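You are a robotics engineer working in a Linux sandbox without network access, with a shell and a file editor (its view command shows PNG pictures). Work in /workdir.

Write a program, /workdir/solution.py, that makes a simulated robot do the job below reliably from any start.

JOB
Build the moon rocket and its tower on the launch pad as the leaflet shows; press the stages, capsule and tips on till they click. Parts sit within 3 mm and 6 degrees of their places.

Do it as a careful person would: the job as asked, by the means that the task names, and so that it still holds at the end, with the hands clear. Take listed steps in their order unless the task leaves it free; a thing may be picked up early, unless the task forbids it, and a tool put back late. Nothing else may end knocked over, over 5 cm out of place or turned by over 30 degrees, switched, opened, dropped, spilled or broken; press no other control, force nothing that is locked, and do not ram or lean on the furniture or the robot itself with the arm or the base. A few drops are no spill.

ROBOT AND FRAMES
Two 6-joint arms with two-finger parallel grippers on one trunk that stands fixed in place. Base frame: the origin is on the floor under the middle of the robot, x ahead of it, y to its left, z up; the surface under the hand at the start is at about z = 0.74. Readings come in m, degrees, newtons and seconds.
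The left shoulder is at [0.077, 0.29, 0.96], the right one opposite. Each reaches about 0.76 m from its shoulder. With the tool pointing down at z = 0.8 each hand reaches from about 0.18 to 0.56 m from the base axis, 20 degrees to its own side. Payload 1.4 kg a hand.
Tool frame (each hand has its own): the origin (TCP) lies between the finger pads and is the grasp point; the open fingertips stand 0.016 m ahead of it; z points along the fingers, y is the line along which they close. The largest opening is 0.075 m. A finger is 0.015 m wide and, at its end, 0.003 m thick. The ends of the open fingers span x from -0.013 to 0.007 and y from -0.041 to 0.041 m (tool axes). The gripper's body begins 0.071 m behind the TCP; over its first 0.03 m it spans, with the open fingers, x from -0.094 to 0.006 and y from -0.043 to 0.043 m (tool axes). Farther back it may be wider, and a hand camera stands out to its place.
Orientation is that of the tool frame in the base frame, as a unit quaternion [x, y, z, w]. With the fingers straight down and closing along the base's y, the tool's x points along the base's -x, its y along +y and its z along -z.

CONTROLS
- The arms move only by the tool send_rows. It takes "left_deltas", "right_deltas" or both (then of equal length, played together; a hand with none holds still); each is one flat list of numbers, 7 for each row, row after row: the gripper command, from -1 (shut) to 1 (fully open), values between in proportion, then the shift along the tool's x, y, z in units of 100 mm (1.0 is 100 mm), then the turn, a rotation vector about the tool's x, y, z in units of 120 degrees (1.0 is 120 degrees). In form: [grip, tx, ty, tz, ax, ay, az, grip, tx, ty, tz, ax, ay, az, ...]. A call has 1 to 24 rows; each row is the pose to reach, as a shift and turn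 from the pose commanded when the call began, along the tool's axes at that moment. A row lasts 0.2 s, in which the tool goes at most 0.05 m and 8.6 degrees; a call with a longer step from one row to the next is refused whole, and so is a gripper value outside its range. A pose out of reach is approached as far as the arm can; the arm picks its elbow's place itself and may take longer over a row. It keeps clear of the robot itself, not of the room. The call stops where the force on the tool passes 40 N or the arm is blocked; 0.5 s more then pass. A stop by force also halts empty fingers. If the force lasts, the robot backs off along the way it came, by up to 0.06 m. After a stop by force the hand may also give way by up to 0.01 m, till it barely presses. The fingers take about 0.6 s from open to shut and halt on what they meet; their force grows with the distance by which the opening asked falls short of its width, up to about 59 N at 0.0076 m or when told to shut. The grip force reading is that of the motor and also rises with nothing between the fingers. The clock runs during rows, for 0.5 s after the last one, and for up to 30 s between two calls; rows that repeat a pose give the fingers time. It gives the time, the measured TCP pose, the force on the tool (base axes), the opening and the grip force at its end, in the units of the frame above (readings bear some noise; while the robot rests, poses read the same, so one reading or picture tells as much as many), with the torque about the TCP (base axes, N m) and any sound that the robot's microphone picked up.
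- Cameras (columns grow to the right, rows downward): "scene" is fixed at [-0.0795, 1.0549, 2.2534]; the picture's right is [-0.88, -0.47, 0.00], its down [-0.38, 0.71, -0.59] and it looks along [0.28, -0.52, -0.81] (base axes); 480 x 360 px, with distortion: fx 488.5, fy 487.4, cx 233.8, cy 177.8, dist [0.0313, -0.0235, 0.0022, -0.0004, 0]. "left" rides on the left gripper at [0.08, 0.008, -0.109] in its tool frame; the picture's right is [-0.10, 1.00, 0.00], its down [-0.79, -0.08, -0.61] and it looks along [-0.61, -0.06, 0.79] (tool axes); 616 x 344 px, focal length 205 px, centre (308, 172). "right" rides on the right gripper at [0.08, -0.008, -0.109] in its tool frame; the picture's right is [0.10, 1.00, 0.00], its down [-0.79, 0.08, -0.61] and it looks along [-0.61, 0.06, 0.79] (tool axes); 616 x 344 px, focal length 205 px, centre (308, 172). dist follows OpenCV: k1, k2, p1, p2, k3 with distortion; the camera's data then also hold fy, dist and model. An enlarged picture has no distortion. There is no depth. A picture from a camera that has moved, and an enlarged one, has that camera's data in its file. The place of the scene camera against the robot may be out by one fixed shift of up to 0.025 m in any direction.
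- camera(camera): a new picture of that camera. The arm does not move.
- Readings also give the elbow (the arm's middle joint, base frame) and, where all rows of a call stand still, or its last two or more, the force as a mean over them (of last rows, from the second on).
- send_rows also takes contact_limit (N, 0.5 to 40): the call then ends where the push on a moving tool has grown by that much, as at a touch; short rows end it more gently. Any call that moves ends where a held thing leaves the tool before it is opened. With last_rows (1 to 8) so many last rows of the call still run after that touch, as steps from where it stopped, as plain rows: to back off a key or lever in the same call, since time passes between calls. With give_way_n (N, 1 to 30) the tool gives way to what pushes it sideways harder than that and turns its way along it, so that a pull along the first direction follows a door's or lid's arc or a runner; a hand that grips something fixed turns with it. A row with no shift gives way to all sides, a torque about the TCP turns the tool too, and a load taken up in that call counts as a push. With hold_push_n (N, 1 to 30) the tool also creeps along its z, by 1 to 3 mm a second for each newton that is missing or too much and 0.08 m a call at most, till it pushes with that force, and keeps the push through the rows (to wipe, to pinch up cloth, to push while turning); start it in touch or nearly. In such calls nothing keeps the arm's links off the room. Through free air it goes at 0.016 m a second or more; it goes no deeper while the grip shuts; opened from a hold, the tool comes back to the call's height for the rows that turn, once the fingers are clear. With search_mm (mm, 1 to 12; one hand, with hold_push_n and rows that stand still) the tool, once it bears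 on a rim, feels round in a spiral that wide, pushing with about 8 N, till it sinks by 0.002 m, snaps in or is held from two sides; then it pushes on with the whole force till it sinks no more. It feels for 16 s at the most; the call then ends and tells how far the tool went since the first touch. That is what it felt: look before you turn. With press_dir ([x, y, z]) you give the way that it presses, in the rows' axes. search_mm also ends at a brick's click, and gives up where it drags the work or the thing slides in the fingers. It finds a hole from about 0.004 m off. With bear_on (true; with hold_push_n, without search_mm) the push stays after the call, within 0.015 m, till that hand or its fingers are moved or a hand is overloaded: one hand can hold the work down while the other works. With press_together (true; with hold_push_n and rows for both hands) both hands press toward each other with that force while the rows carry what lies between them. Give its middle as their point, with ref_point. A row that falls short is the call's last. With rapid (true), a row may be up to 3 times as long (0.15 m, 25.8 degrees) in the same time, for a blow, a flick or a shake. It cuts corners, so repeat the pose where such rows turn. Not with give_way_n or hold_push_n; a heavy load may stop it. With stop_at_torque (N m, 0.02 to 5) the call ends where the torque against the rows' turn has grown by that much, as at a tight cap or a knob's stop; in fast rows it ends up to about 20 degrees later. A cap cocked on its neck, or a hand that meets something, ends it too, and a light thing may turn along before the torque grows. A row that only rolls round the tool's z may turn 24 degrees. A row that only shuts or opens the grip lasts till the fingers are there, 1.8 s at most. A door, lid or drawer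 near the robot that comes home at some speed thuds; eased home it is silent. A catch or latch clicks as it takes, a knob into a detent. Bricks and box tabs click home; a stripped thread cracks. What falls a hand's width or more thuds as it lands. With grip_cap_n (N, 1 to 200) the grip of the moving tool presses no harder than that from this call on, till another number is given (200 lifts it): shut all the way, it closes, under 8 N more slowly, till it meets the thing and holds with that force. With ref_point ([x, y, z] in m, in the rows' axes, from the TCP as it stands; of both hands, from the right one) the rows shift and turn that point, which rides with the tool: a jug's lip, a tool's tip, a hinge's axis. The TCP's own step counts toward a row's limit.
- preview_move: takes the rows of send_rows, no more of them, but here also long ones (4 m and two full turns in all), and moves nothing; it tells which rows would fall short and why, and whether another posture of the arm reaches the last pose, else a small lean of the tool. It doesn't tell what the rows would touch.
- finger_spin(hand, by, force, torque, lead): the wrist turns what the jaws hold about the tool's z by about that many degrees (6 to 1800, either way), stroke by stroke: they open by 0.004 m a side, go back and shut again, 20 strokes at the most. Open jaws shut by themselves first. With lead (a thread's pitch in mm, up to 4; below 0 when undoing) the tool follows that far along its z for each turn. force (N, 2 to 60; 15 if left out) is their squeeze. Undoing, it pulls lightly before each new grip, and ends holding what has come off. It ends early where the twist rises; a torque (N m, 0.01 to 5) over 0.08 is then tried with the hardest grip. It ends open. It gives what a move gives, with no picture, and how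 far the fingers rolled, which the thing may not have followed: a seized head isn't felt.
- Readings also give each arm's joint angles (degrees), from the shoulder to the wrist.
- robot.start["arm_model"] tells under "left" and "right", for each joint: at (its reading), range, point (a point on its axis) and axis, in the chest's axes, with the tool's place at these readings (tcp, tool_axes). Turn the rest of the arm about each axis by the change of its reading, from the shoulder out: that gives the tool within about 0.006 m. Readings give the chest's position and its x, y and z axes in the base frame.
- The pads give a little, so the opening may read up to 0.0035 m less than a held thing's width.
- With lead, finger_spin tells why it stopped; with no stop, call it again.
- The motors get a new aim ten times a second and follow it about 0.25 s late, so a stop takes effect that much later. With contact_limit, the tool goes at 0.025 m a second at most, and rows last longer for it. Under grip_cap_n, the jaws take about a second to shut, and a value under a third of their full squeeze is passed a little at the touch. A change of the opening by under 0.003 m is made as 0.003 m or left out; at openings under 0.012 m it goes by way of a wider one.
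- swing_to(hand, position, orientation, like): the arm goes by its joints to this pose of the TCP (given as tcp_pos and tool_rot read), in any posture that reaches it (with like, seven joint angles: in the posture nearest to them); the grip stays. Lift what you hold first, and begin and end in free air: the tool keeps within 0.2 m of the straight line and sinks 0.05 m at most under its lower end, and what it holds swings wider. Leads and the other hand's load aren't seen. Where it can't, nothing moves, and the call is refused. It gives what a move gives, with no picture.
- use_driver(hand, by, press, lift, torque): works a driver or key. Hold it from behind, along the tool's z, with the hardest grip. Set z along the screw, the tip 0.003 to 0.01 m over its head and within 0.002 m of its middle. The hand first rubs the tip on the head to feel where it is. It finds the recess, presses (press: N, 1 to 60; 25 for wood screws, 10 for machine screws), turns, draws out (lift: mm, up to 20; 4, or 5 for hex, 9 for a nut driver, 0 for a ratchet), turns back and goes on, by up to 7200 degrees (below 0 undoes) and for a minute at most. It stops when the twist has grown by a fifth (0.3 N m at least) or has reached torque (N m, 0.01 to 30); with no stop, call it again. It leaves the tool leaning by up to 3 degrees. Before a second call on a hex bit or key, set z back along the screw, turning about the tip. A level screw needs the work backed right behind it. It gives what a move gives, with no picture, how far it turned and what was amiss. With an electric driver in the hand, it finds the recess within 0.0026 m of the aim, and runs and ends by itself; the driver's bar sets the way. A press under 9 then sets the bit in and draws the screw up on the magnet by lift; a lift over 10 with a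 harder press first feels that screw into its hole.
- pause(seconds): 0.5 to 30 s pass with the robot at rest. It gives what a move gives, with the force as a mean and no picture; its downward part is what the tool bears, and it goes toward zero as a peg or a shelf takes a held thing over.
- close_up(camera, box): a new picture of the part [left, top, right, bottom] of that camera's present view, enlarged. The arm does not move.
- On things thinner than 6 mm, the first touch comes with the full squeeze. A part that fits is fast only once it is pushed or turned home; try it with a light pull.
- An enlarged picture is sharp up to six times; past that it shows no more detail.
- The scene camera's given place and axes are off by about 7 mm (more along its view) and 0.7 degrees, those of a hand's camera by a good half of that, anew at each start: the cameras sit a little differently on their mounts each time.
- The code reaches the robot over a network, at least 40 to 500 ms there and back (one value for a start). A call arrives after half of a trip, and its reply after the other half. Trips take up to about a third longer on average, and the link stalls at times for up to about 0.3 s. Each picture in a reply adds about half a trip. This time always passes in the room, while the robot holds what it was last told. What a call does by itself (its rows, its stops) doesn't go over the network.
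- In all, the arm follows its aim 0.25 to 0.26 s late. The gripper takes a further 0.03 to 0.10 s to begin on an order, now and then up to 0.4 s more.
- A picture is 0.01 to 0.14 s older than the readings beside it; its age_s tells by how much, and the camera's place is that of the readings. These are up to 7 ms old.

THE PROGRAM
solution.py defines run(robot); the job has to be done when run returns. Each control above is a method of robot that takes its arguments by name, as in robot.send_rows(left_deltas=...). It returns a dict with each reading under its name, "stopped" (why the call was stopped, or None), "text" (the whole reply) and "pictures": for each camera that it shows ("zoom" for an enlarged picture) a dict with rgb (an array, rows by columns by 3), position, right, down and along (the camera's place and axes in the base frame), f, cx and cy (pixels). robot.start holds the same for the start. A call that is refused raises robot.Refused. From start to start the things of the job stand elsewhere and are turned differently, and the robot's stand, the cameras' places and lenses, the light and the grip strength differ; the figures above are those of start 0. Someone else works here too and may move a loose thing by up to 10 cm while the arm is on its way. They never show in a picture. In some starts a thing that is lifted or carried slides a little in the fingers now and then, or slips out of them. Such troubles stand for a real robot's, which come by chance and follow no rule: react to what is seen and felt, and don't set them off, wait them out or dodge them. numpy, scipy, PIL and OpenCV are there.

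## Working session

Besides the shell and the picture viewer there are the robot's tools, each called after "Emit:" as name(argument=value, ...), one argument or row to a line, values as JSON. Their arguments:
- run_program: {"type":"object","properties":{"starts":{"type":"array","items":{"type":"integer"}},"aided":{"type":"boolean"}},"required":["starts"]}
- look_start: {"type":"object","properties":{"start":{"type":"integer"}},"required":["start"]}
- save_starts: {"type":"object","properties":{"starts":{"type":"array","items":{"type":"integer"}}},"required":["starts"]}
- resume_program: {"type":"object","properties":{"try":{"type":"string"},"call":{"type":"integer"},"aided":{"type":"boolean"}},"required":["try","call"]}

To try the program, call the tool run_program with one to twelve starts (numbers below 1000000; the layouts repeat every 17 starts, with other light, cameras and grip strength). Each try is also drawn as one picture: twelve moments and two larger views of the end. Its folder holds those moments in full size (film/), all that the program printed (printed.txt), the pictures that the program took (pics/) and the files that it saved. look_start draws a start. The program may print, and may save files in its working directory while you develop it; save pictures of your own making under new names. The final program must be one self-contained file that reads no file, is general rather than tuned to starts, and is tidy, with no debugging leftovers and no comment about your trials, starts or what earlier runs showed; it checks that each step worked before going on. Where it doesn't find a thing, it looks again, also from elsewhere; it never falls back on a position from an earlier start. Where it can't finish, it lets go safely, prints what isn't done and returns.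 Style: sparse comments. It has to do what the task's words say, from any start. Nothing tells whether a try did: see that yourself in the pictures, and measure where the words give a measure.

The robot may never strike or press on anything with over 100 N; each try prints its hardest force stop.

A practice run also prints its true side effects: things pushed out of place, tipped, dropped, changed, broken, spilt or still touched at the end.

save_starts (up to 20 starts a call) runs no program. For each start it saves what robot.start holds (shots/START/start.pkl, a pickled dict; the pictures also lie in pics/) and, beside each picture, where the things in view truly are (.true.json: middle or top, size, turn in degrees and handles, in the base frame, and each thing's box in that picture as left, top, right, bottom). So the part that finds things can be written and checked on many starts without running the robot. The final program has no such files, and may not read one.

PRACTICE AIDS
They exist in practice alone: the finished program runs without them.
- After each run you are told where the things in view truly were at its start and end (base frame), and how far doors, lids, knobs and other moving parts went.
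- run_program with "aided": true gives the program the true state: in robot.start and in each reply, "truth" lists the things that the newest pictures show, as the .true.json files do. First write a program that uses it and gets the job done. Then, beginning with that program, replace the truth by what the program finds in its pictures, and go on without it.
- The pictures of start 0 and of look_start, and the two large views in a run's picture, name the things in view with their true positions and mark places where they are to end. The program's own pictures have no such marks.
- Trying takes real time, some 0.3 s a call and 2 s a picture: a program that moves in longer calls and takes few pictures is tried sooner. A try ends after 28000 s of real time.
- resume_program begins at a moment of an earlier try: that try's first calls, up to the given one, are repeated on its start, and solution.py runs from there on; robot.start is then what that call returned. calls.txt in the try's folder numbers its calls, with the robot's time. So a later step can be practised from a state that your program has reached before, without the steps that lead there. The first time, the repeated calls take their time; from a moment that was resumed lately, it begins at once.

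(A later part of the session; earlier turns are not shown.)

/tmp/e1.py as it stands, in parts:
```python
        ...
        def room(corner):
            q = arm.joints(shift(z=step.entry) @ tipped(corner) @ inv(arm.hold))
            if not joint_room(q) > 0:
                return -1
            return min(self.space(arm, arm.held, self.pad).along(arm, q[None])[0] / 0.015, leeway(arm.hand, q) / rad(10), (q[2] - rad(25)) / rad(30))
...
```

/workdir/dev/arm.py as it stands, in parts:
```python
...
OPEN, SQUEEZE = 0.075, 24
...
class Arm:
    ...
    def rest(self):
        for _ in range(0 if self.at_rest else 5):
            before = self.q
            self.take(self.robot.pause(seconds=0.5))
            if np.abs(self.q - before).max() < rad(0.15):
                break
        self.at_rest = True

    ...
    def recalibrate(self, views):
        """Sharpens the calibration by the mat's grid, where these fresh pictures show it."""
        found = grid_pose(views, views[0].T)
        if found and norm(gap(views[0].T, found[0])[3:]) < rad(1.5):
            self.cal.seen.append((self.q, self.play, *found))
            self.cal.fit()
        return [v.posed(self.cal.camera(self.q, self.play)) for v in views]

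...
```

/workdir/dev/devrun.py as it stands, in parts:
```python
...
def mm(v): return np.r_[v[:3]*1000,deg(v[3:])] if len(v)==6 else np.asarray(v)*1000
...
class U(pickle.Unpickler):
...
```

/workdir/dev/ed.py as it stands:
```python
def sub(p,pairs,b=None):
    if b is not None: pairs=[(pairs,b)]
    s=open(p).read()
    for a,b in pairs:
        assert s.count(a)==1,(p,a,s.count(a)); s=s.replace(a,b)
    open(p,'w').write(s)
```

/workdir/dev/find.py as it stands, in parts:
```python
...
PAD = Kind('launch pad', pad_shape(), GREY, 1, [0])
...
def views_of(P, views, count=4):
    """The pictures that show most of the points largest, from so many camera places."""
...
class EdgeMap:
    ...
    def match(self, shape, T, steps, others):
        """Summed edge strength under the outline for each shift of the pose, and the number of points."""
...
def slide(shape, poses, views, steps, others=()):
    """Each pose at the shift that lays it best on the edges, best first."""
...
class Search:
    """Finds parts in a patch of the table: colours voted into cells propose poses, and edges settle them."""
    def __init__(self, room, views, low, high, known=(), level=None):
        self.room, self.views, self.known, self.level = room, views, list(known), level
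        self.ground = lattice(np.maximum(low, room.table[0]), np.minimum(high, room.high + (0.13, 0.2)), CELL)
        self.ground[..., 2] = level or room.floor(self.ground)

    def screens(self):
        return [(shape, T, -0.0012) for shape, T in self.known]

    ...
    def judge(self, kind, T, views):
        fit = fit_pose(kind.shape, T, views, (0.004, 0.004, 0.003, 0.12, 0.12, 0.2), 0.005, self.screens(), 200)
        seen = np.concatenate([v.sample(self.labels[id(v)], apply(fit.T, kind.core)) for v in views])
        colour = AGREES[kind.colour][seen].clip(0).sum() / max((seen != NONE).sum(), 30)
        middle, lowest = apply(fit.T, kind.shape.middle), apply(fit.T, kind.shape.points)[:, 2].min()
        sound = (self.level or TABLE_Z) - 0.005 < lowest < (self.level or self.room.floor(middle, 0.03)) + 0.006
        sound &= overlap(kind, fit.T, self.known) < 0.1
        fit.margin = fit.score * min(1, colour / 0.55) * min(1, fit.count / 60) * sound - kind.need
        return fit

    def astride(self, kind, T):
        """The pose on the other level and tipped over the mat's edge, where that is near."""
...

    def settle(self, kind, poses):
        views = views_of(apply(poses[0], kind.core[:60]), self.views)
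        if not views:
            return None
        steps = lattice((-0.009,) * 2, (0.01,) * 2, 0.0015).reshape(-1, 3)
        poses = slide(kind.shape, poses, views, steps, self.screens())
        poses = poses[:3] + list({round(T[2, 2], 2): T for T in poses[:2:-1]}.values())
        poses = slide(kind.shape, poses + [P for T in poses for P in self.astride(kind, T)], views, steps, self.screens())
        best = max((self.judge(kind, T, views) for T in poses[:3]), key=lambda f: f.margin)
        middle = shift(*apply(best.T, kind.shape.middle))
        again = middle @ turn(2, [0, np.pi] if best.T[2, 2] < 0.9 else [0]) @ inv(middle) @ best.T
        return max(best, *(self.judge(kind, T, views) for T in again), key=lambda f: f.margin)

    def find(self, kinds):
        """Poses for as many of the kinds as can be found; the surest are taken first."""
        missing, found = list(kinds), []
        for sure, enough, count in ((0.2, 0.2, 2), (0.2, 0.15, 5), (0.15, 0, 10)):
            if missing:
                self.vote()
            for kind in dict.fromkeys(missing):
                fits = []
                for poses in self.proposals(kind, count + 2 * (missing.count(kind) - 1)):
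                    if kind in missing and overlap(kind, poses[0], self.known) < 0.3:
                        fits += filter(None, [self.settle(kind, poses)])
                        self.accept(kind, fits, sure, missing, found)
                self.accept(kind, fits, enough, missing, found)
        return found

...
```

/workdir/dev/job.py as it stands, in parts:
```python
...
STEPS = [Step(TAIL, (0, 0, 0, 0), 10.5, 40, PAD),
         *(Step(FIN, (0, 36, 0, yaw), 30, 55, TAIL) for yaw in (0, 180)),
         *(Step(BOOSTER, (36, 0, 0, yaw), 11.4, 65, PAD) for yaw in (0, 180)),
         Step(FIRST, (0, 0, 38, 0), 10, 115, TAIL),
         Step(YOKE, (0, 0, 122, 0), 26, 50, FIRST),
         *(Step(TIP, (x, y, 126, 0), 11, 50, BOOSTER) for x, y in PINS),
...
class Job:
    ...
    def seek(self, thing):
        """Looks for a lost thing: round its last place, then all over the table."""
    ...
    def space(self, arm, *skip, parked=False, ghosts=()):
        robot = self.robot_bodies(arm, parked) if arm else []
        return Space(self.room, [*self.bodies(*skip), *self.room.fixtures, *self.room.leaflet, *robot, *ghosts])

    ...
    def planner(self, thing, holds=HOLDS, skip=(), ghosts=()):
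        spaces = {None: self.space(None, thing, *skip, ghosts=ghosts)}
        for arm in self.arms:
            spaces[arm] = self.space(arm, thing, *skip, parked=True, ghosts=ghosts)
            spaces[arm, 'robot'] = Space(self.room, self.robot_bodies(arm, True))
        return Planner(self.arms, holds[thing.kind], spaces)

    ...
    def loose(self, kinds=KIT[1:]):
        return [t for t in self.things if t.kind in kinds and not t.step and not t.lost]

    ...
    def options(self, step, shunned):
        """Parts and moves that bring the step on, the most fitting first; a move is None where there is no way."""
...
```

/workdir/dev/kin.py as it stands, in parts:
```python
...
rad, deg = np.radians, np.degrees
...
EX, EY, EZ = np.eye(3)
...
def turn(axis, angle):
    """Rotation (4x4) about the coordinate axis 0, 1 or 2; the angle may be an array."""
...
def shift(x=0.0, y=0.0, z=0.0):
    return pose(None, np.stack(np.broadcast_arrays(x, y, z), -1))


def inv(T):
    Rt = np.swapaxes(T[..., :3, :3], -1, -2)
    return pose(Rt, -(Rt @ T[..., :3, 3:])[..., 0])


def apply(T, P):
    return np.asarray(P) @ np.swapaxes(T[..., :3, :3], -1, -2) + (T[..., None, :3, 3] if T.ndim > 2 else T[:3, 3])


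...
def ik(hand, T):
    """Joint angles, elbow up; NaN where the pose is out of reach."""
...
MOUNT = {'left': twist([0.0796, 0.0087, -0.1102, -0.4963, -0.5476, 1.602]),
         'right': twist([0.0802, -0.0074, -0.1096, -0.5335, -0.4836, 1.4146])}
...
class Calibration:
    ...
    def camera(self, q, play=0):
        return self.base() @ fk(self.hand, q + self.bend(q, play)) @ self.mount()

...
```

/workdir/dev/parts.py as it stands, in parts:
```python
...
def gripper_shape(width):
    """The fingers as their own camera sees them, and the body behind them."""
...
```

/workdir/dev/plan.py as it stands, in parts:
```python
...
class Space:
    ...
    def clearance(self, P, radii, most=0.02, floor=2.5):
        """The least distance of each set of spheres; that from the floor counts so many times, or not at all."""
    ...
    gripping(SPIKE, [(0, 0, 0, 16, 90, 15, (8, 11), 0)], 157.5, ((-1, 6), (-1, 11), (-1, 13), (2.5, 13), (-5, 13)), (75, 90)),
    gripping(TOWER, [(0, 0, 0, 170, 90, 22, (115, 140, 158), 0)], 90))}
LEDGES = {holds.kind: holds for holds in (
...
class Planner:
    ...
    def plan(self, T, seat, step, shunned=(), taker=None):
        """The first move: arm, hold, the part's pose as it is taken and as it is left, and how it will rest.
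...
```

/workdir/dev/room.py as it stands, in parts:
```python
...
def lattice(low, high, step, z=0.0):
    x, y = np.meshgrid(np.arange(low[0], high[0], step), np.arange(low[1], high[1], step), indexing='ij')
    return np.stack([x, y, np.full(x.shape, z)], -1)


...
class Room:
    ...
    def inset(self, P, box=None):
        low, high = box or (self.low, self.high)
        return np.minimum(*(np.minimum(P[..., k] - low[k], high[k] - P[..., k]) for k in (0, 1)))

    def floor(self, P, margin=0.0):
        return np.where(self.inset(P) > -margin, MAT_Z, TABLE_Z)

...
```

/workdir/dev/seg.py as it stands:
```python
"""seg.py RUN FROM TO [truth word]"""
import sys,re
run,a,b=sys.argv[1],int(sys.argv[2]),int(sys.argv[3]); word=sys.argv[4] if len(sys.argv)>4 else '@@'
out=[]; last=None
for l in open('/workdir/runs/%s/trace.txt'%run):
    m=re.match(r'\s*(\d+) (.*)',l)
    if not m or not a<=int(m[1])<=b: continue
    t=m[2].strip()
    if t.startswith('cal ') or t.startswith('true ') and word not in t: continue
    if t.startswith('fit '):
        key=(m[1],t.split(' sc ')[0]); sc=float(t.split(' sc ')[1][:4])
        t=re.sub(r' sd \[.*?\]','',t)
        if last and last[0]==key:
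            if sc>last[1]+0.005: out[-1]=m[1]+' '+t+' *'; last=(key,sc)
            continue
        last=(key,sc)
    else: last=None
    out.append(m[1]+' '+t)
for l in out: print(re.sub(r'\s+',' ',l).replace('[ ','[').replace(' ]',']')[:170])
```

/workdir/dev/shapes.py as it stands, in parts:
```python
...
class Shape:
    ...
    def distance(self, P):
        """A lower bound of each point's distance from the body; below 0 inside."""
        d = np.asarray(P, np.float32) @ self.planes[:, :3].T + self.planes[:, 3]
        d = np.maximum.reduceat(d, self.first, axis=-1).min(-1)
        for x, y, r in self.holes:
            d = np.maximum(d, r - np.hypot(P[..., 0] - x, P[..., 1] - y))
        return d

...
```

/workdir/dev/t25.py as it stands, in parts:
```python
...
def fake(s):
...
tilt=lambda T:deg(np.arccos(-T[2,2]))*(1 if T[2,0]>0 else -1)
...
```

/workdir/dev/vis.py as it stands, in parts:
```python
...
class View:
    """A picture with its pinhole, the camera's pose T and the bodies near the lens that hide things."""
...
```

```bash
cd /workdir/dev; mkdir -p old9; cp kin.py vis.py shapes.py parts.py room.py find.py arm.py plan.py job.py old9/; cat > t60.py <<'EOF'
"""Replays a seek from saved pictures: t60.py RUN CK"""
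import devrun,sys,glob,re
from devrun import *
def load(run,ck):
    job=U(open(f'../runs/{run}/ck/{ck}.pkl','rb')).load()
    calls=[l.split() for l in open(f'../runs/{run}/calls.txt') if l[0].isdigit()]
    zooms=[int(c[0]) for c in calls if c[-1]=='close_up']
    fs=sorted(glob.glob(f'../runs/{run}/pics/*zoom.json'),key=lambda f:int(os.path.basename(f).split('_')[0]))
    assert len(fs)==len(zooms),(len(fs),len(zooms))
    gos=[(int(l.split()[0]),l.split()[2]) for l in open(f'../runs/{run}/trace.txt') if re.match(r' *\d+ +go ',l)]
    pics=[(n,f) for n,f in zip(zooms,fs) if n>ck]
    def look_round(point,count=3):
        views=[]
        for _ in range(3):
            if len(pics)<4 or pics[3][0]-pics[0][0]!=3: raise StopIteration
            hand=[h for n,h in gos if n<pics[0][0]][-1]; arm=[a for a in job.arms if a.hand==hand][0]; vs=[]
            for _ in range(4):
                n,f=pics.pop(0); j=json.load(open(f)); j['rgb']=cv2.imread(f[:-4]+'png')[:,:,::-1]
                C=np.eye(4); C[:3,:3]=Rot.from_matrix(np.array([j['right'],j['down'],j['along']]).T).as_matrix(); C[:3,3]=j['position']
                arm.q=ik(hand,C@inv(MOUNT[hand])); arm.play=np.zeros(6)
                v=View(j,arm.cal.camera(arm.q,arm.play),arm.cast); v.near=[(gripper_shape(OPEN),v.T@inv(arm.eye),-0.0015)]; vs.append(v)
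            views+=arm.recalibrate(vs)
        job.views=views
        return views
    job.look_round=look_round
    return job
if __name__=='__main__':
    job=load(sys.argv[1],int(sys.argv[2])); thing=[t for t in job.things if t.lost][0]; t0=time.time()
    judge=Search.judge
    def j2(s,kind,T,views,*a):
        f=judge(s,kind,T,views,*a)
        if f.margin>-0.1: print('   ',kind.name,s.level,'m %.2f sc %.2f n %d'%(f.margin,f.score,f.count),mm(apply(f.T,kind.shape.middle)),'tilt %.0f'%deg(np.arccos(f.T[2,2])))
        return f
    Search.judge=j2
    try: job.seek(thing)
    except StopIteration: print('out of pictures')
    print(thing.kind.name,thing.lost,mm(apply(thing.T,thing.kind.shape.middle)),'tilt %.0f'%deg(np.arccos(thing.T[2,2])),'%.0fs'%(time.time()-t0))
    if not thing.lost:
        m=job.planner(thing).plan(thing.T,job.pad.T@job.step.seat,job.step); print(m and m.cost)
EOF
python3 - <<'EOF'
from ed import sub
sub('find.py','''    def settle(self, kind, poses):
        views = views_of(apply(poses[0], kind.core[:60]), self.views)
        if not views:
            return None
        steps = lattice((-0.009,) * 2, (0.01,) * 2, 0.0015).reshape(-1, 3)
        poses = slide(kind.shape, poses, views, steps, self.screens())
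        poses = poses[:3] + list({round(T[2, 2], 2): T for T in poses[:2:-1]}.values())
        poses = slide(kind.shape, poses + [P for T in poses for P in self.astride(kind, T)], views, steps, self.screens())
        best = max((self.judge(kind, T, views) for T in poses[:3]), key=lambda f: f.margin)
''','''    def propped(self, kind, T):
        """The pose tipped up to all sides, as when it leans on something."""
        middle = shift(*apply(T, kind.shape.middle))
        tips = [turn(2, way) @ turn(0, angle) @ turn(2, -way) for way in rad(np.arange(0, 360, 45)) for angle in rad([12, 25, 38])]
        return [shift(z=apply(T, kind.skin)[:, 2].min() - apply(P, kind.skin)[:, 2].min()) @ P for P in middle @ tips @ inv(middle) @ T]

    def settle(self, kind, poses):
        views = views_of(apply(poses[0], kind.core[:60]), self.views)
        if not views:
            return None
        step, others = (0.002, self.propped) if self.heaped else (0.0015, self.astride)
        steps = np.vstack([lattice((-6 * step,) * 2, (6.5 * step,) * 2, step, z).reshape(-1, 3) for z in np.arange(0, self.heaped + 0.001, 0.003)])
        poses = slide(kind.shape, poses, views, steps, self.screens())
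        poses = poses[:3] + list({round(T[2, 2], 2): T for T in poses[:2:-1]}.values())
        poses = slide(kind.shape, poses + [P for T in poses for P in others(kind, T)], views, steps - self.heaped / 2 * EZ, self.screens())
        best = max((self.judge(kind, T, views) for T in poses[:3]), key=lambda f: f.margin)
''')
sub('find.py','''(self.level or self.room.floor(middle, 0.03)) + 0.006
''','''(self.level or self.room.floor(middle, 0.03)) + 0.006 + self.heaped
''')
sub('find.py','''        self.room, self.views, self.known, self.level = room, views, list(known), level
''','''        self.room, self.views, self.known, self.level, self.heaped = room, views, list(known), level, 0.0
''')
sub('find.py','''        for sure, enough, count in ((0.2, 0.2, 2), (0.2, 0.15, 5), (0.15, 0, 10)):
''','''        for sure, enough, count, self.heaped in ((0.2, 0.2, 2, 0), (0.2, 0.15, 5, 0), (0.15, 0, 10, 0), (0.2, 0.1, 4, 0.018)):
''')
EOF
python3 t60.py 047_start1 93; python3 t60.py 047_start2 537
```

```text
    tail unit None m -0.06 sc 0.33 n 73 [278.3 131.1 770.1] tilt 89
    tail unit None m -0.05 sc 0.34 n 72 [278.3 130.9 770.3] tilt 89
    tail unit None m -0.06 sc 0.33 n 73 [278.3 131.1 770.1] tilt 89
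    tail unit None m -0.05 sc 0.34 n 72 [278.3 130.9 770.3] tilt 89
    tail unit None m -0.05 sc 0.33 n 79 [276.9 127.8 771.2] tilt 91
    tail unit None m -0.06 sc 0.33 n 73 [278.3 131.1 770.1] tilt 89
    tail unit None m -0.05 sc 0.34 n 72 [278.3 130.9 770.3] tilt 89
    tail unit None m -0.05 sc 0.33 n 79 [276.9 127.8 771.2] tilt 91
    tail unit None m -0.05 sc 0.34 n 189 [322.9 148.2 773.9] tilt 127
    tail unit None m -0.06 sc 0.34 n 190 [322.5 147.8 774.5] tilt 128
    tail unit 0.7634 m 0.11 sc 0.49 n 490 [425.4 176.6 800.5] tilt 36
    tail unit 0.7634 m 0.11 sc 0.49 n 490 [425.5 176.6 800.6] tilt 36
    tail unit 0.7634 m -0.05 sc 0.33 n 489 [426.  175.4 799.2] tilt 34
    tail unit 0.7634 m 0.11 sc 0.49 n 490 [425.5 176.6 800.6] tilt 36
    tail unit 0.7634 m 0.15 sc 0.54 n 489 [425.4 176.6 800.6] tilt 36
    tail unit 0.7634 m 0.08 sc 0.46 n 491 [425.5 176.6 800.5] tilt 37
    tail unit 0.7634 m 0.09 sc 0.48 n 490 [424.5 175.9 799.2] tilt 35
    tail unit 0.7634 m 0.15 sc 0.53 n 489 [425.4 176.6 800.6] tilt 37
    tail unit 0.7634 m 0.15 sc 0.54 n 488 [425.4 176.6 800.7] tilt 36
    tail unit 0.7634 m -0.07 sc 0.31 n 489 [426.  175.  798.6] tilt 32
    tail unit 0.7634 m 0.15 sc 0.53 n 489 [425.4 176.6 800.6] tilt 36
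    tail unit 0.7634 m 0.15 sc 0.54 n 489 [425.4 176.6 800.6] tilt 36
    tail unit 0.7634 m 0.08 sc 0.46 n 491 [425.5 176.6 800.5] tilt 37
    tail unit 0.7634 m 0.13 sc 0.51 n 489 [425.4 176.6 800.7] tilt 36
    tail unit 0.7634 m 0.15 sc 0.53 n 489 [425.4 176.6 800.6] tilt 37
tail unit False [425.4 176.6 800.7] tilt 36 21s
1.2542548277766747
    yoke None m -0.09 sc 0.25 n 542 [ 365.3 -157.2  758.5] tilt 1
    yoke None m -0.09 sc 0.25 n 542 [ 365.3 -157.2  758.5] tilt 1
    yoke None m -0.09 sc 0.25 n 542 [ 365.3 -157.2  758.5] tilt 1
    yoke None m -0.09 sc 0.25 n 542 [ 365.3 -157.2  758.5] tilt 1
    yoke None m -0.09 sc 0.25 n 542 [ 365.3 -157.2  758.5] tilt 1
    yoke None m -0.09 sc 0.25 n 542 [ 365.3 -157.2  758.5] tilt 1
    yoke None m -0.09 sc 0.25 n 542 [ 365.3 -157.2  758.5] tilt 1
    yoke None m -0.09 sc 0.25 n 542 [ 365.3 -157.2  758.5] tilt 1
    yoke None m -0.09 sc 0.24 n 541 [ 365.2 -157.   757.7] tilt 2
    yoke None m -0.08 sc 0.25 n 541 [ 365.1 -157.1  758.2] tilt 2
    yoke None m -0.09 sc 0.25 n 542 [ 365.3 -157.2  758.5] tilt 1
    yoke None m 0.24 sc 0.58 n 542 [ 367.8 -152.8  773.8] tilt 24
    yoke None m 0.25 sc 0.58 n 542 [ 367.8 -152.8  773.8] tilt 24
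    yoke None m 0.25 sc 0.58 n 543 [ 367.8 -152.8  773.8] tilt 24
    yoke None m 0.25 sc 0.58 n 542 [ 367.8 -152.8  773.8] tilt 24
yoke False [ 367.8 -152.8  773.8] tilt 24 8s
2.5996125923351103
```

```bash
cd /workdir/dev; python3 - <<'EOF'
from ed import sub
sub('plan.py','''[(0, 0, 0, 170, 90, 22, (115, 140, 158), 0)], 90)''','''[(0, 0, 0, 170, 90, 22, (115, 140, 158), 0), (0, 0, 0, 170, 90, 22, (20, 55, 85), 1.5)], 90)''')
EOF
cat > t61.py <<'EOF'
"""Can a dropped part be planned for? t61.py STEP N seed"""
from t25 import *
np.set_printoptions(precision=0)
rng=np.random.default_rng(int(sys.argv[3]))
for k in map(int,sys.argv[1].split(',')):
  step=STEPS[k]; kind=step.kind; fails=0; t0=time.time()
  for trial in range(int(sys.argv[2])):
    s=int(rng.integers(17)); job=fake(s)
    for st in STEPS[:k]:
        t=job.loose([st.kind])[0]; t.T,t.step=job.pad.T@st.seat,st
    t=job.loose([kind])[0]; a=t.T[:3,3].copy(); b=job.pad.T[:3,3]; sp=job.space(None,t)
    while True:
        p=a+(b-a)*rng.uniform(0,1)+rng.normal(0,0.05,3); rest=kind.rests[int(rng.integers(1,len(kind.rests))) if len(kind.rests)>1 else 0]
        onpad=PAD.shape.distance(apply(inv(job.pad.T),np.r_[p[:2],job.pad.T[2,3]-0.005])[None])[0]<0
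        T=shift(*p[:2],job.pad.T[2,3] if onpad else job.room.floor(p))@turn(2,rng.uniform(0,6.28))@rest
        P=apply(T,kind.skin)
        if sp.clearance(P[None]+EZ*0.001,0.0,floor=0)[0]>0.0005 and (P[:,2]-job.room.floor(P)).min()>-0.001 and job.room.inset(p,job.room.table)>0.02: break
    t.T=T; txt='%d %s%s'%(s,p[:2]*1000,'P'*int(onpad)); job.step=step
    for hop in range(7):
        o,m=next((o for o in job.options(step,[]) if o[1]),(None,None))
        if m is None: txt+=' FAIL'; fails+=1; break
        job.last=o; arm=m.arm; T0,T1=m.start@m.H,m.end@m.H
        txt+=' %s%s%.1f(%d,%d)%s'%('' if o is t else '<%s>'%o.kind.name,arm.hand[0].upper(),m.cost,tilt(T0),tilt(T1),'' if m.rest is None else 'u' if m.rest[2,2]>.99 else 'l')
        if m.rest is None:
            if o is t: break
            o.step=step
        else: o.T=m.rest
    if 'FAIL' in txt or hop>2: print('  ',txt,flush=True)
  print(kind.name,'fails',fails,'of',sys.argv[2],'%.0fs'%(time.time()-t0),flush=True)
EOF
(timeout 560 python3 t61.py 14,0,2,6,13 14 1 > /tmp/a.txt 2>&1 & timeout 560 python3 t61.py 4,5,10,11,12 14 2 > /tmp/b.txt 2>&1; wait); cat /tmp/a.txt /tmp/b.txt
```

```text
Traceback (most recent call last):
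  File "/workdir/dev/t61.py", line 8, in <module>
    s=int(rng.integers(17)); job=fake(s)
                                 ~~~~^^^
  File "/workdir/dev/t25.py", line 7, in fake
    f,R0,cals,eyes=pickle.load(open(f'/tmp/fd{s}.pkl','rb')); R=Room(R0.low); R.leaflet=[(LEAFLET,T) for _,T in R0.leaflet]; R.fixtures+=R0.fixtures[2:]
                                                                                                                                         ^^^^^^^^^^^
AttributeError: 'Room' object has no attribute 'fixtures'
Traceback (most recent call last):
  File "/workdir/dev/t61.py", line 8, in <module>
    s=int(rng.integers(17)); job=fake(s)
                                 ~~~~^^^
  File "/workdir/dev/t25.py", line 7, in fake
    f,R0,cals,eyes=pickle.load(open(f'/tmp/fd{s}.pkl','rb')); R=Room(R0.low); R.leaflet=[(LEAFLET,T) for _,T in R0.leaflet]; R.fixtures+=R0.fixtures[2:]
                                                                                                                                         ^^^^^^^^^^^
AttributeError: 'Room' object has no attribute 'fixtures'
```

```bash
cd /workdir/dev; ls -la /tmp/fd*.pkl | awk '{print $5,$6,$7,$8,$9}' | tr '\n' ';'; python3 - <<'EOF'
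from t25 import *
for s in range(20):
    try: fake(s)
    except Exception as e: print(s,e)
EOF
ls /tmp/*.pkl | head -60 | tr '\n' ' '; cat t9.py | head -40
```

```text
114015 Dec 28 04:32 /tmp/fd0.pkl;113343 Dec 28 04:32 /tmp/fd1.pkl;114159 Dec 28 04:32 /tmp/fd10.pkl;147135 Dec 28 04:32 /tmp/fd11.pkl;73647 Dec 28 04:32 /tmp/fd12.pkl;71725 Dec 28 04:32 /tmp/fd13.pkl;76719 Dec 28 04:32 /tmp/fd14.pkl;24694 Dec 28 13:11 /tmp/fd15.pkl;110319 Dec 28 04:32 /tmp/fd16.pkl;127119 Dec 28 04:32 /tmp/fd2.pkl;143631 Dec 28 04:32 /tmp/fd3.pkl;172440 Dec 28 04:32 /tmp/fd4.pkl;102111 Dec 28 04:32 /tmp/fd5.pkl;109935 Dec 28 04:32 /tmp/fd6.pkl;24694 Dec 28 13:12 /tmp/fd7.pkl;183672 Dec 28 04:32 /tmp/fd8.pkl;82911 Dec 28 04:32 /tmp/fd9.pkl;7 'Room' object has no attribute 'fixtures'
15 'Room' object has no attribute 'fixtures'
17 [Errno 2] No such file or directory: '/tmp/fd17.pkl'
18 [Errno 2] No such file or directory: '/tmp/fd18.pkl'
19 [Errno 2] No such file or directory: '/tmp/fd19.pkl'
/tmp/fd0.pkl /tmp/fd1.pkl /tmp/fd10.pkl /tmp/fd11.pkl /tmp/fd12.pkl /tmp/fd13.pkl /tmp/fd14.pkl /tmp/fd15.pkl /tmp/fd16.pkl /tmp/fd2.pkl /tmp/fd3.pkl /tmp/fd4.pkl /tmp/fd5.pkl /tmp/fd6.pkl /tmp/fd7.pkl /tmp/fd8.pkl /tmp/fd9.pkl /tmp/rm0.pkl /tmp/rm1.pkl /tmp/rm10.pkl /tmp/rm11.pkl /tmp/rm12.pkl /tmp/rm13.pkl /tmp/rm14.pkl /tmp/rm15.pkl /tmp/rm16.pkl /tmp/rm2.pkl /tmp/rm3.pkl /tmp/rm4.pkl /tmp/rm5.pkl /tmp/rm6.pkl /tmp/rm7.pkl /tmp/rm8.pkl /tmp/rm9.pkl /tmp/sv0.pkl /tmp/sv1.pkl /tmp/sv10.pkl /tmp/sv11.pkl /tmp/sv12.pkl /tmp/sv13.pkl /tmp/sv14.pkl /tmp/sv15.pkl /tmp/sv16.pkl /tmp/sv2.pkl /tmp/sv3.pkl /tmp/sv4.pkl /tmp/sv5.pkl /tmp/sv6.pkl /tmp/sv7.pkl /tmp/sv8.pkl /tmp/sv9.pkl from t6 import *
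for s,name,xy in [(0,'booster tip',(.65,-.01)),(5,'booster tip',(.56,-.26)),(13,'booster tip',(.71,-.16)),(13,'capsule',(.7,.02)),(13,'spike',(.7,-.11)),(15,'spike',(.5,-.37))]:
    f,R,cals,eyes=pickle.load(open(f'/tmp/fd{s}.pkl','rb'))
    arms=[A(h,cals[h],eyes[h]) for h in BASE]; kind=K[name]; H=HOLDS[kind]
    T=min([T for n,T in f if n==name],key=lambda T:norm(T[:2,3]-xy))
    if not kind.fold and T[2,2]<0.99: T=frame_z(T[:3,2],-EZ,T[:3,3])
    U=((T@H.spins)[:,None]@H.H).reshape(-1,4,4); w=np.tile(H.width,len(H.spins)); k=(U[:,2,2]<-.25)&(abs(U[:,2,1])<.55); U=U[k]; w=w[k]
    d=hand_points(U,w+.004)[...,2]-R.floor(hand_points(U,w+.004),.004)-HAND[:,3]; fl=d.min(1)
    for a in arms:
        q=a.joints(U); r=joint_room(q); rb=joint_room(a.joints(U@shift(z=-BACK))); ru=joint_room(a.joints(shift(z=.045)@U))
        ok=r>0
        if ok.any():
            b=np.argmax(np.where(ok,fl,-1))
            print(s,name,a.hand,len(U),'floor',(fl>0).sum(),'ik',(r>0).sum(),'both',((fl>0)&(r>0)).sum(),((fl>0)&(r>rad(5))).sum(),((fl>0)&(r>rad(5))&(rb>rad(4))).sum(),((fl>0)&(r>rad(5))&(ru>rad(4))).sum(),'best floor %.1f'%(1000*fl[b]),HAND[d[b].argmin()]*1000,deg(q[b]).round(),deg(a.cal.p[6:12]))
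```

```bash
cd /workdir/dev; sed -i 's/s=int(rng.integers(17)); job=fake(s)/s=int(rng.choice([0,1,2,3,4,5,6,8,9,10,11,12,13,14,16])); job=fake(s)/' t61.py; python3 -c "
from job import *
print([(k,s.kind.name) for k,s in enumerate(STEPS)])"; (timeout 560 python3 t61.py 14,0,2,6,13 14 1 > /tmp/a.txt 2>&1 & timeout 560 python3 t61.py 4,5,10,11,12 14 2 > /tmp/b.txt 2>&1; wait); cat /tmp/a.txt /tmp/b.txt
```

```text
[(0, 'tail unit'), (1, 'fin'), (2, 'fin'), (3, 'booster pair'), (4, 'booster pair'), (5, 'first stage'), (6, 'yoke'), (7, 'booster tip'), (8, 'booster tip'), (9, 'booster tip'), (10, 'booster tip'), (11, 'second stage'), (12, 'capsule'), (13, 'spike'), (14, 'launch tower')]
   5 [549.  74.]P FAIL
   2 [532. 155.]P FAIL
launch tower fails 2 of 14 32s
   6 [462. 337.] FAIL
   2 [331. -28.] FAIL
   1 [368. 200.]P FAIL
   16 [618. 206.] FAIL
   9 [376. 235.] FAIL
   4 [491. 107.] FAIL
   14 [349. 253.]P FAIL
   3 [375. 272.] FAIL
   10 [378. 284.] FAIL
   8 [566. 227.] FAIL
   3 [489. 182.] FAIL
   11 [386. 285.] FAIL
   4 [576.  77.] FAIL
   1 [478. 196.]P FAIL
tail unit fails 14 of 14 57s
   9 [463. 387.] <booster pair>L3.2(-22,-22)u L10.7(0,0)l R6.5(-52,37)u L1.3(7,7)
   12 [455. 403.] L16.3(22,22)l R10.5(0,0)l R6.3(-52,37)u L1.2(-15,-15)
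fin fails 0 of 14 100s
yoke fails 0 of 14 19s
/workdir/dev/t25.py:16: RuntimeWarning: invalid value encountered in arccos
  tilt=lambda T:deg(np.arccos(-T[2,2]))*(1 if T[2,0]>0 else -1)
Traceback (most recent call last):
  File "/workdir/dev/t61.py", line 23, in <module>
    txt+=' %s%s%.1f(%d,%d)%s'%('' if o is t else '<%s>'%o.kind.name,arm.hand[0].upper(),m.cost,tilt(T0),tilt(T1),'' if m.rest is None else 'u' if m.rest[2,2]>.99 else 'l')
         ~~~~~~~~~~~~~~~~~~~~^~~~~~~~~~~~~~~~~~~~~~~~~~~~~~~~~~~~~~~~~~~~~~~~~~~~~~~~~~~~~~~~~~~~~~~~~~~~~~~~~~~~~~~~~~~~~~~~~~~~~~~~~~~~~~~~~~~~~~~~~~~~~~~~~~~~~~~~~~~~~~
ValueError: cannot convert float NaN to integer
   16 [709. 335.] FAIL
booster pair fails 1 of 14 85s
first stage fails 0 of 14 44s
booster tip fails 0 of 14 156s
second stage fails 0 of 14 89s
capsule fails 0 of 14 144s
```

```bash
cd /workdir/runs; for d in 041_* 043_* 046_* 047_* 03[5-9]_* 040_*; do [ -f $d/trace.txt ] && echo $d $(for k in 'tail fin+' 'tail fin-' 'tail unit' 'launch tower'; do grep -F "true $k " $d/trace.txt | tail -1 | sed 's/.*\[/[/' | tr -s ' '; done); done | grep '\[' | tail -42; grep -n "true tail fin\|DONE\|DROPPED" 047_start9/trace.txt | tail -32 | cut -c1-110
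```

```text
041_start36 [ 0. 36. 30. 0. 1.] [ 1. -37. 31. -179. 3.] [ -0. -1. 26. -180. 0.] [78. 49. 87. -1. 0.]
041_start45 [ 0.7 37. 30. 0. 1. ] [ 0.6 -36. 30. -179. 1. ] [ 0. 0. 26. -1. 0.] [78.1 50.4 87. -1. 1. ]
041_start54 [-0.5 35.4 30. 0. 1. ] [ -0.3 -36.5 30. 179. 1. ] [ 0. 0. 26. -179. 0.] [ 77.2 49.7 88. -180. 0. ]
041_start61 [-1.1 35.7 30. 0. 1. ] [ -1.1 -35.2 30. -180. 1. ] [ -0.2 1. 26. -180. 0. ] [77.6 50.8 87. 0. 0. ]
041_start68 [ 0.1 36.1 31. 1. 3. ] [ -0.1 -36.1 31. -180. 2. ] [ 0. 0. 26. -1. 0.] [77.6 49.4 87. 0. 0. ]
041_start69 [ 0. 35. 30. 0. 2.] [ 1. -36. 31. -179. 3.] [ 0. 0. 26. 0. 0.] [77. 50. 87. 0. 0.]
043_start107 [ 0.9 35.4 30. 0. 1. ] [ 0.4 -36.1 30. 179. 1. ] [ 0. 0. 26. -180. 0.] [ 78.7 50.1 87. -180. 0. ]
043_start40 [-0.7 37. 30. 0. 1. ] [ -0.3 -36. 30. 179. 1. ] [ 0. 0. 26. 0. 0.] [77.8 50.3 87. 0. 0. ]
043_start41 [ 0.4 35. 30. 0. 1. ] [ -1.4 -37. 30. -179. 2. ] [ 0. -1. 26. -180. 0.] [78.2 49.4 87. 90. 0. ]
043_start48 [ 1. 36. 30. 0. 1.] [ -0. -36. 30. -180. 1.] [ 0. 0. 26. -178. 0.] [78. 50. 87. 0. 0.]
043_start49 [ 0.8 35.7 30. -1. 1. ] [ -0.5 -37.7 30. -179. 1. ] [ 1. 0.2 26. 179. 1. ] [ 78.6 49.4 87. -180. 0. ]
043_start50 [ 0.7 35.8 31. 0. 1. ] [ 0.1 -36.4 30. 179. 1. ] [ 0. 0. 26. 0. 0.] [77.9 50.2 87. 91. 0. ]
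046_start0 [ 0.1 36.1 30. 0. 1. ] [ -0.1 -36.1 30. -180. 2. ] [ 0. 0. 26. 178. 0.]
046_start11 [ 0.4 35. 30. -1. 1. ] [ -0.4 -36. 30. 179. 1. ] [ 0. 0. 26. 0. 0.]
046_start14 [ 1. 35. 30. 0. 1.] [ 1. -37. 30. -180. 0.] [ 0. 0. 26. -180. 0.]
046_start3 [-0.5 35.4 30. -1. 0. ] [ -0.3 -36.5 30. -180. 0. ] [ 0. 0. 26. -180. 0.]
046_start5 [-0.4 36.1 30. 0. 1. ] [ 0.4 -36.1 30. -179. 0. ] [ 1. 0.3 26. -180. 0. ]
046_start8 [ 0.2 35.1 30. 0. 1. ] [ -0.1 -36.1 30. -180. 0. ] [ 0. 0. 26. 179. 0.]
047_start1 [-27. 6. 36. 8. 36.]
047_start2 [ 1. 36. 30. 0. 1.] [ -0. -37. 30. -180. 0.] [ -0. -1. 26. -180. 0.]
047_start4 [-0.6 36.7 31. 0. 1. ] [ -0.5 -35.9 30. -179. 1. ] [ 0. 0. 26. 0. 0.] [77.3 50.2 87. 0. 0. ]
047_start6 [ 0.3 36. 30. -3. 1. ] [ -1.2 -35. 30. -180. 1. ] [-0. -1. 26. 0. 0.] [77.8 50.3 87. 0. 0. ]
047_start7 [-0.6 37. 30. 0. 1. ] [ -0.4 -37. 30. -180. 1. ] [ 0. 0. 26. -180. 0.] [ 118.1 -177. -5. -56. 90. ]
047_start9 [-1.1 36. 30. 4. 1. ] [ -0.8 -36.2 30. -179. 2. ] [ 0. 0. 26. -180. 0.] [ 77.9 50. 87. -180. 0. ]
035_start1 [77. 51. 87. 0. 0.]
035_start11 [78.1 50.4 87. 0. 1. ]
035_start13 [ 78.7 50.3 86. -180. 1. ]
037_start29 [ -0.1 1. 26. -180. 0. ] [78.6 48.9 88. 0. 1. ]
037_start30 [ 0. 0. 26. -180. 1.] [78.7 50.3 86. 0. 1. ]
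037_start31 [ 0. 0. 26. -180. 0.] [78. 49. 87. -1. 1.]
037_start38 [ 0. 0. 26. 0. 0.]
037_start42 [ 0. 0. 26. -180. 0.]
037_start43 [ 0.1 -1. 26. -180. 0. ] [ 78. 49. 87. -180. 0.]
039_start32 [ 0. 0. 26. -180. 0.] [ 77.6 49.2 87. 179. 0. ]
039_start33 [ 0. 0. 26. 0. 0.] [77.9 50.2 87. 90. 0. ]
039_start38 [ 0. 0. 26. 0. 0.] [77.5 49.2 87. 2. 0. ]
039_start42 [ 0. 0. 26. -180. 0.] [77.4 51.1 88. 91. 0. ]
039_start44 [ -1. -0.2 26. -180. 0. ]
039_start51 [ 0. 0. 26. -180. 0.] [78.7 50.3 87. 0. 0. ]
040_start33 [-0.9 37. 30. 0. 1. ] [ 0.1 -36.4 30. -180. 1. ] [ 0. 0. 26. 1. 0.] [77.9 50.2 87. 91. 0. ]
309: 169    true tail fin+ [-0.1 36.1 61.  -1.   1. ]
311: 170    true tail fin+ [-0.1 36.1 54.  -1.   1. ]
313: 171    true tail fin+ [-0.1 36.1 47.  -1.   1. ]
315: 172    true tail fin+ [-0.1 35.1 39.  -1.   1. ]
317: 173    true tail fin+ [ 0.9 35.2 30.  -1.   1. ]
325: 179 DONE fin False
403: 195    true tail fin- [   0.5  -40.1   86.  -180.     1. ]
472: 199    true tail fin- [   0.3  -38.1   68.  -180.     1. ]
486: 202    true tail fin- [ -1.  -34.2  65.  179.    2. ]
489: 203    true tail fin- [   1.  -34.   55. -180.    2.]
491: 204    true tail fin- [  -0.   -34.1   47.  -180.     1. ]
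493: 205    true tail fin- [   1.1  -36.    40.  -180.     1. ]
495: 206    true tail fin- [   1.1  -36.    30.  -180.     1. ]
503: 212 DONE fin False
589: 228    true tail fin+ [-1.1 36.  30.   4.   1. ]
593: 229 SETBACK DROPPED booster pair at [452. 191. 897.]
845: 305 DONE booster pair False
1047: 340 DONE booster pair False
1077: 358 SETBACK DROPPED first stage at [548. 194. 969.]
1260: 434 DONE first stage True
1288: 451 SETBACK DROPPED yoke at [400.   4. 884.]
1373: 505 DONE yoke False
1470: 580 DONE booster tip True
1612: 679 DONE booster tip True
1715: 756 DONE booster tip True
1798: 813 DONE booster tip True
1872: 830 SETBACK DROPPED second stage at [514.  26. 935.]
2018: 902 DONE second stage True
2105: 955 DONE capsule True
2178:1005    true tail fin- [  -0.8  -36.2   30.  -179.     2. ]
2203:1013 DONE spike True
2295:1051 DONE launch tower False
```

```bash
cd /workdir/dev; grep -nE "PLAN|SETBACK|DONE|SEARCH|LOWER" ../runs/047_start6/trace.txt | cut -c1-150 | sed -n 1,40p
```

```text
4:  75 SEARCH 16 lost []
5:  75 PLAN t86 cpu20 tail unit [246.2 536.3 746.8] left cost 1.8 w44 tilt 13->30 seat H[ 3.5 -3.  48. ]
54: 102 LOWER tail unit True [ 1.1 -0.8  0.5 -0.  -0.2 -0.1]
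60: 108 DONE tail unit False
61: 108 PLAN t148 cpu21 fin [320.2 410.1 748. ] left cost 1.5 w4 tilt -8->-7 seat H[-0.   3.6 46.8]
178: 136 LOWER fin True [ 0.3 -0.1  0.6 -0.  -0.2  0. ]
184: 142 DONE fin False
185: 142 PLAN t201 cpu26 fin [320.2 485.2 748. ] left cost 3.6 w4 tilt 15->15 rest [350.  50. 748.] 0 H[ 0.  -1.4 50.1]
332: 164 PLAN t241 cpu29 fin [350.3  50.6 748. ] left cost 1.2 w4 tilt -23->-23 seat H[-0.  19.1 35.8]
451: 194 LOWER fin False [ 0.3 -0.5 13.7 -0.1 -0.   0. ]
475: 203 LOWER fin False [-0.6 -0.9 13.3 -0.   0.4 -0. ]
499: 212 LOWER fin False [ 0.5 -0.9 12.6 -0.1 -0.2 -0.1]
524: 222 LOWER fin False [-0.5  0.1 12.9 -0.1  0.1 -0. ]
548: 231 LOWER fin False [ 0.6 -1.1 13.1 -0.2 -0.3  0. ]
563: 240 LOWER fin False [ 2.  -0.7 12.6 -0.3 -0.4 -0. ]
578: 249 LOWER fin False [ 0.6 -0.9 13.2 -0.1 -0.1  0. ]
594: 258 LOWER fin False [ 1.3 -1.1 12.9 -0.2 -0.3 -0.1]
609: 267 LOWER fin False [ 0.6 -0.2 12.9  0.1 -0.2 -0.1]
624: 276 LOWER fin False [-0.2 -1.1 12.8 -0.2  0.1 -0.1]
627: 277 SETBACK the fin does not go on
647: 286 PLAN t450 cpu35 fin [390.3 291.1 748. ] left cost 2.3 w4 tilt -15->-15 seat H[-0.  17.8 36.4]
651: 290 SETBACK the fin is not where it was
661: 309 SEARCH [('fin', array([374., 291., 751.]), 89)] lost []
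662: 309 PLAN t475 cpu41 fin [373.9 290.6 751. ] left cost 15.9 w52 tilt -30->-30 rest [453.8 -93.7 752. ] 90 H[-15.4  -0.   24.1]
810: 333 PLAN t519 cpu49 fin [455.3 -93.3 752. ] right cost 7.0 w52 tilt -45->45 rest [ 450. -220.  748.] 0 H[-14.1  -0.   27.9]
815: 338 SETBACK the fin is not where it was
829: 357 SEARCH [('fin', array([436., -37., 752.]), 90)] lost []
830: 357 PLAN t557 cpu57 fin [436.2 -37.2 751.6] right cost 12.3 w52 tilt -45->45 rest [ 450. -220.  748.] 0 H[-14.1  -0.   27.9]
869: 380 PLAN t602 cpu58 fin [ 451. -220.  748.] right cost 1.6 w4 tilt -30->-30 seat H[-0.  17.9 30.7]
927: 410 LOWER fin True [ 0.2 -0.1  0.3  0.1 -0.1  0.2]
933: 416 DONE fin False
934: 416 PLAN t654 cpu60 booster pair [263.3 220.  748.1] left cost 1.6 w25 tilt -15->-15 seat H[ -0.   19.5 117.5]
1066: 444 LOWER booster pair True [ 0.4  0.3 -0.5 -0.1  0.  -0.1]
1072: 450 DONE booster pair False
1073: 450 PLAN t708 cpu70 booster pair [307.  583.5 752.5] left cost 3.8 w59 tilt -0->-0 rest [344.3 229.3 760.5] 90 H[-11.   0.  94.]
1114: 473 PLAN t756 cpu71 booster pair [341.3 230.8 760.5] left cost 2.0 w59 tilt -22->67 seat H[  9.8   0.  100.1]
1246: 502 LOWER booster pair True [0.8 0.6 0.5 0.1 0.3 0.1]
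1252: 508 DONE booster pair False
1253: 508 PLAN t814 cpu82 first stage [413.4 502.8 770. ] left cost 4.3 w44 tilt -8->-8 rest [282.5 217.6 770. ] 90 H[-5.8  0.  73.2]
1281: 527 SETBACK DROPPED first stage at [300. 234. 912.]
```

```bash
cd /workdir/dev; python3 seg.py 047_start6 164 214 fin | cut -c1-175 | grep -v "fit check_hold.*sc 0\.[0-5]" | head -90; ls ../runs/047_start6/ov | awk -F_ '$1>=170 && $1<=300' | tr '\n' ' '
```

```text
164 line err [0.2 -0.8 0.3 -0.1 0.1 -0.] F [0.5 -0.2 -1.1] w 17.5
164 PLAN t241 cpu29 fin [350.3 50.6 748.] left cost 1.2 w4 tilt -23->-23 seat H[-0. 19.1 35.8]
166 go left [-32. 27. 105. 43. 23. 78.]
169 fit measure fin sc 0.52 n 102 d [-0.2 1.3 0. -0.4 -0.8 -0.7] true [-3.1 -9.9 -0.5] y-23.0 t0
170 line err [-0.5 -0.4 -0.9 0.1 0.1 0.2] F [0.1 1.2 1.4] w 24.5
172 fit measure fin sc 0.53 n 101 d [-0.2 -0.2 -0.3 0.1 -0.2 0.] true [-2.9 -9.8 -0.2] y-23.0 t0
173 line err [-0.1 -0.5 -0.5 -0.1 0.1 0.1] F [0.9 0.6 0.4] w 24.5
174 line err [-0.6 -0.4 -0.2 0.1 0.1 -0.1] F [-0.2 0.4 1.5] w 24.5
174 settle err [-0.6 -0.4 -0.2 0.1 0.1 -0.1] F [-0.2 0.4 1.5] w 24.5
175 grip 0.0 -> 3.2 f 26.3
176 line err [0.1 0.9 0.2 0.1 -0. -0.1] F [0.6 -0.8 -0.4] w 3.2
177 line err [0.9 0.7 1.4 0. -0.2 -0.] F [-0.8 0.7 -1.] w 3.2
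179 fit check_hold fin sc 0.86 n 8 d [0. -0.2 0.1 -0.1 -0.2 -0.4] true [-0.7 -4.7 -4.8] y-23.0 t1 *
179 seat
180 true tail fin- [36.4 -74.3 70. 126. 19.]
181 true tail fin- [1. -30.1 72. -179. 25.]
181 go left [-22. 43. 74. 65. 1. -27.]
183 fit check_hold fin sc 0.97 n 11 d [2. 0. 0.9 -0.3 -6.8 0.2] true [9. -0.3 -3.1] y94.0 t25 *
184 fit sight_pad group sc 0.75 n 448 d [-1.1 0.4 0.7 0. 0.2 -0.]
185 true tail fin- [-1.2 -33. 81. -179. 32.]
185 line err [-0.3 0.3 -0.3 -0. -0.1 -0.] F [-2.6 0.5 -0.5] w 3.2
185 settle err [-0.3 0.3 -0.3 -0. -0.1 -0.] F [-2.6 0.5 -0.5] w 3.2
186 true tail fin- [0.9 -31.1 66. -179. 32.]
186 line err [1.3 -1.5 0.3 -0. -0.1 -0.1] F [0.3 0.2 -0.3] w 3.2
188 fit check_hold fin sc 0.96 n 7 d [1.6 -0. 0.6 -0.2 -3.2 0.2] true [7.7 0.4 2.2] y93.0 t32 *
188 fit sight_host tail unit sc 0.45 n 7 d [-0.3 -0.1 -0. -0. 0. -0.] true [1.6 -0.7 -0.4] y-88.0 t0
189 true tail fin- [-0. -30. 60. -179. 32.]
189 line err [-0.4 -0.1 -0.2 -0.2 -0.1 -0.1] F [-1.6 -0.2 0.5] w 3.2
190 true tail fin- [-0. -30. 52. -179. 32.]
190 line err [0.5 -0.4 0.7 -0.1 -0.3 0.1] F [1. -0.1 0.5] w 3.2
191 true tail fin- [-0. -30. 46. -179. 32.]
191 line err [-0. -0.2 1.7 -0.1 0.1 0.1] F [-0.8 -0.3 0.5] w 3.2
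192 true tail fin- [-0.1 -31. 42. -179. 32.]
192 line err [-0.6 -0.5 3.4 -0.1 0.1 0.] F [-0.8 0.8 3.5] w 3.2
193 line err [-0.1 -0. 7.7 -0.1 -0. 0.] F [0.4 -0.8 4.7] w 3.2
194 push err [0.2 -0.4 2.4 -0.1 -0. 0.] F [1.2 0.4 5.4] w 3.2 [0.6 2.1 -2.5]
194 LOWER fin False [0.3 -0.5 13.7 -0.1 -0. 0.]
195 true tail fin- [-1. -30. 63. -179. 32.]
195 line err [-0.5 0.5 -2.4 0.1 0.3 0.1] F [-0.1 -0.2 -0.2] w 3.2
197 fit check_hold fin sc 0.82 n 11 d [0.2 -0. 0.1 -0.2 -0. 0.] true [8.7 0.5 -3.7] y93.0 t32
197 fit sight_host tail unit sc 0.00 n 0 d [0. 0. 0. 0. 0. 0.] true [2.3 -0.7 -0.4] y-89.0 t0
198 true tail fin- [0. -28. 59. -179. 31.]
198 line err [0.2 -0.5 -0.3 -0.2 -0.2 0.1] F [0.7 0.1 0.8] w 3.2
199 true tail fin- [0. -28. 53. -179. 31.]
199 line err [0.6 -0. 0.9 -0.1 -0.1 0.1] F [0.3 -0.5 0.7] w 3.2
200 true tail fin- [-0. -29. 45. -179. 32.]
200 line err [0.1 -0.6 0.9 -0. 0.2 -0.1] F [1.9 -0.7 0.4] w 3.2
201 true tail fin- [-0. -29. 42. -180. 32.]
201 line err [0.5 -0.2 4.3 0. 0.3 -0.] F [3.8 -0.9 6.6] w 3.2
202 line err [0.1 -1.1 7.7 0.2 0.3 0.2] F [2.9 -1. 5.6] w 3.2
203 push err [-0.3 -0.9 2.1 -0. 0.4 -0.] F [1.1 -0.7 6.3] w 3.2 [0.4 2.2 -2.5]
203 LOWER fin False [-0.6 -0.9 13.3 -0. 0.4 -0.]
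204 true tail fin- [-0. -30. 64. -179. 31.]
204 line err [-0.7 0.5 -1.5 0.1 0.1 -0.] F [0.4 0.3 -0.9] w 3.2
206 fit check_hold fin sc 0.90 n 11 d [0.9 0. 0.3 -0.2 1.3 0.] true [7.3 -0.2 -2.9] y93.0 t31 *
206 fit sight_host tail unit sc 0.00 n 0 d [0. 0. 0. 0. 0. 0.] true [2.3 -0.7 -0.4] y-89.0 t0
207 true tail fin- [-1. -30. 61. -179. 30.]
207 line err [0.8 -0.6 0.7 -0. 0. 0.2] F [2.1 -0.6 0.5] w 3.2
208 true tail fin- [-0.1 -31. 54. -179. 30.]
208 line err [-0. -0.7 0.7 0. 0. -0.1] F [0.8 -0.8 0.3] w 3.2
209 true tail fin- [-1.1 -31. 46. -179. 31.]
209 line err [-0.1 -0.4 0.6 0.1 0.3 -0.1] F [-1.1 0. 1.1] w 3.2
210 true tail fin- [-1.1 -31. 41. -179. 30.]
210 line err [0.1 -0.3 3.2 0. 0.1 0.] F [1. -0.5 3.3] w 3.2
211 line err [0.9 -0.5 7.4 -0.1 -0.1 -0.] F [3.6 -1.5 7.2] w 3.2
212 push err [0.4 -0.8 2.1 -0.1 -0.2 -0.1] F [0.9 -0.9 5.6] w 3.2 [-1.9 1.1 -2.5]
212 LOWER fin False [0.5 -0.9 12.6 -0.1 -0.2 -0.1]
213 true tail fin- [-0. -30. 65. -179. 30.]
213 line err [0.9 0.3 -1.5 -0.1 -0.2 -0.1] F [1.8 -0.5 -0.6] w 3.2
0172_measure_fin.jpg 0179_check_hold_fin.jpg 0183_check_hold_fin.jpg 0184_sight_pad_group.jpg 0188_check_hold_fin.jpg 0188_sight_host_tailunit.jpg 0197_check_hold_fin.jpg 0197_sight_host_tailunit.jpg 0206_check_hold_fin.jpg 0206_sight_host_tailunit.jpg 0215_check_hold_fin.jpg 0215_sight_host_tailunit.jpg 0225_check_hold_fin.jpg 0225_sight_host_tailunit.jpg 0234_check_hold_fin.jpg 0234_sight_host_tailunit.jpg 0243_check_hold_fin.jpg 0243_sight_host_tailunit.jpg 0252_check_hold_fin.jpg 0252_sight_host_tailunit.jpg 0261_check_hold_fin.jpg 0261_sight_host_tailunit.jpg 0270_check_hold_fin.jpg 0270_sight_host_tailunit.jpg 0282_check_hold_fin.jpg 0290_measure_fin.jpg 
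```

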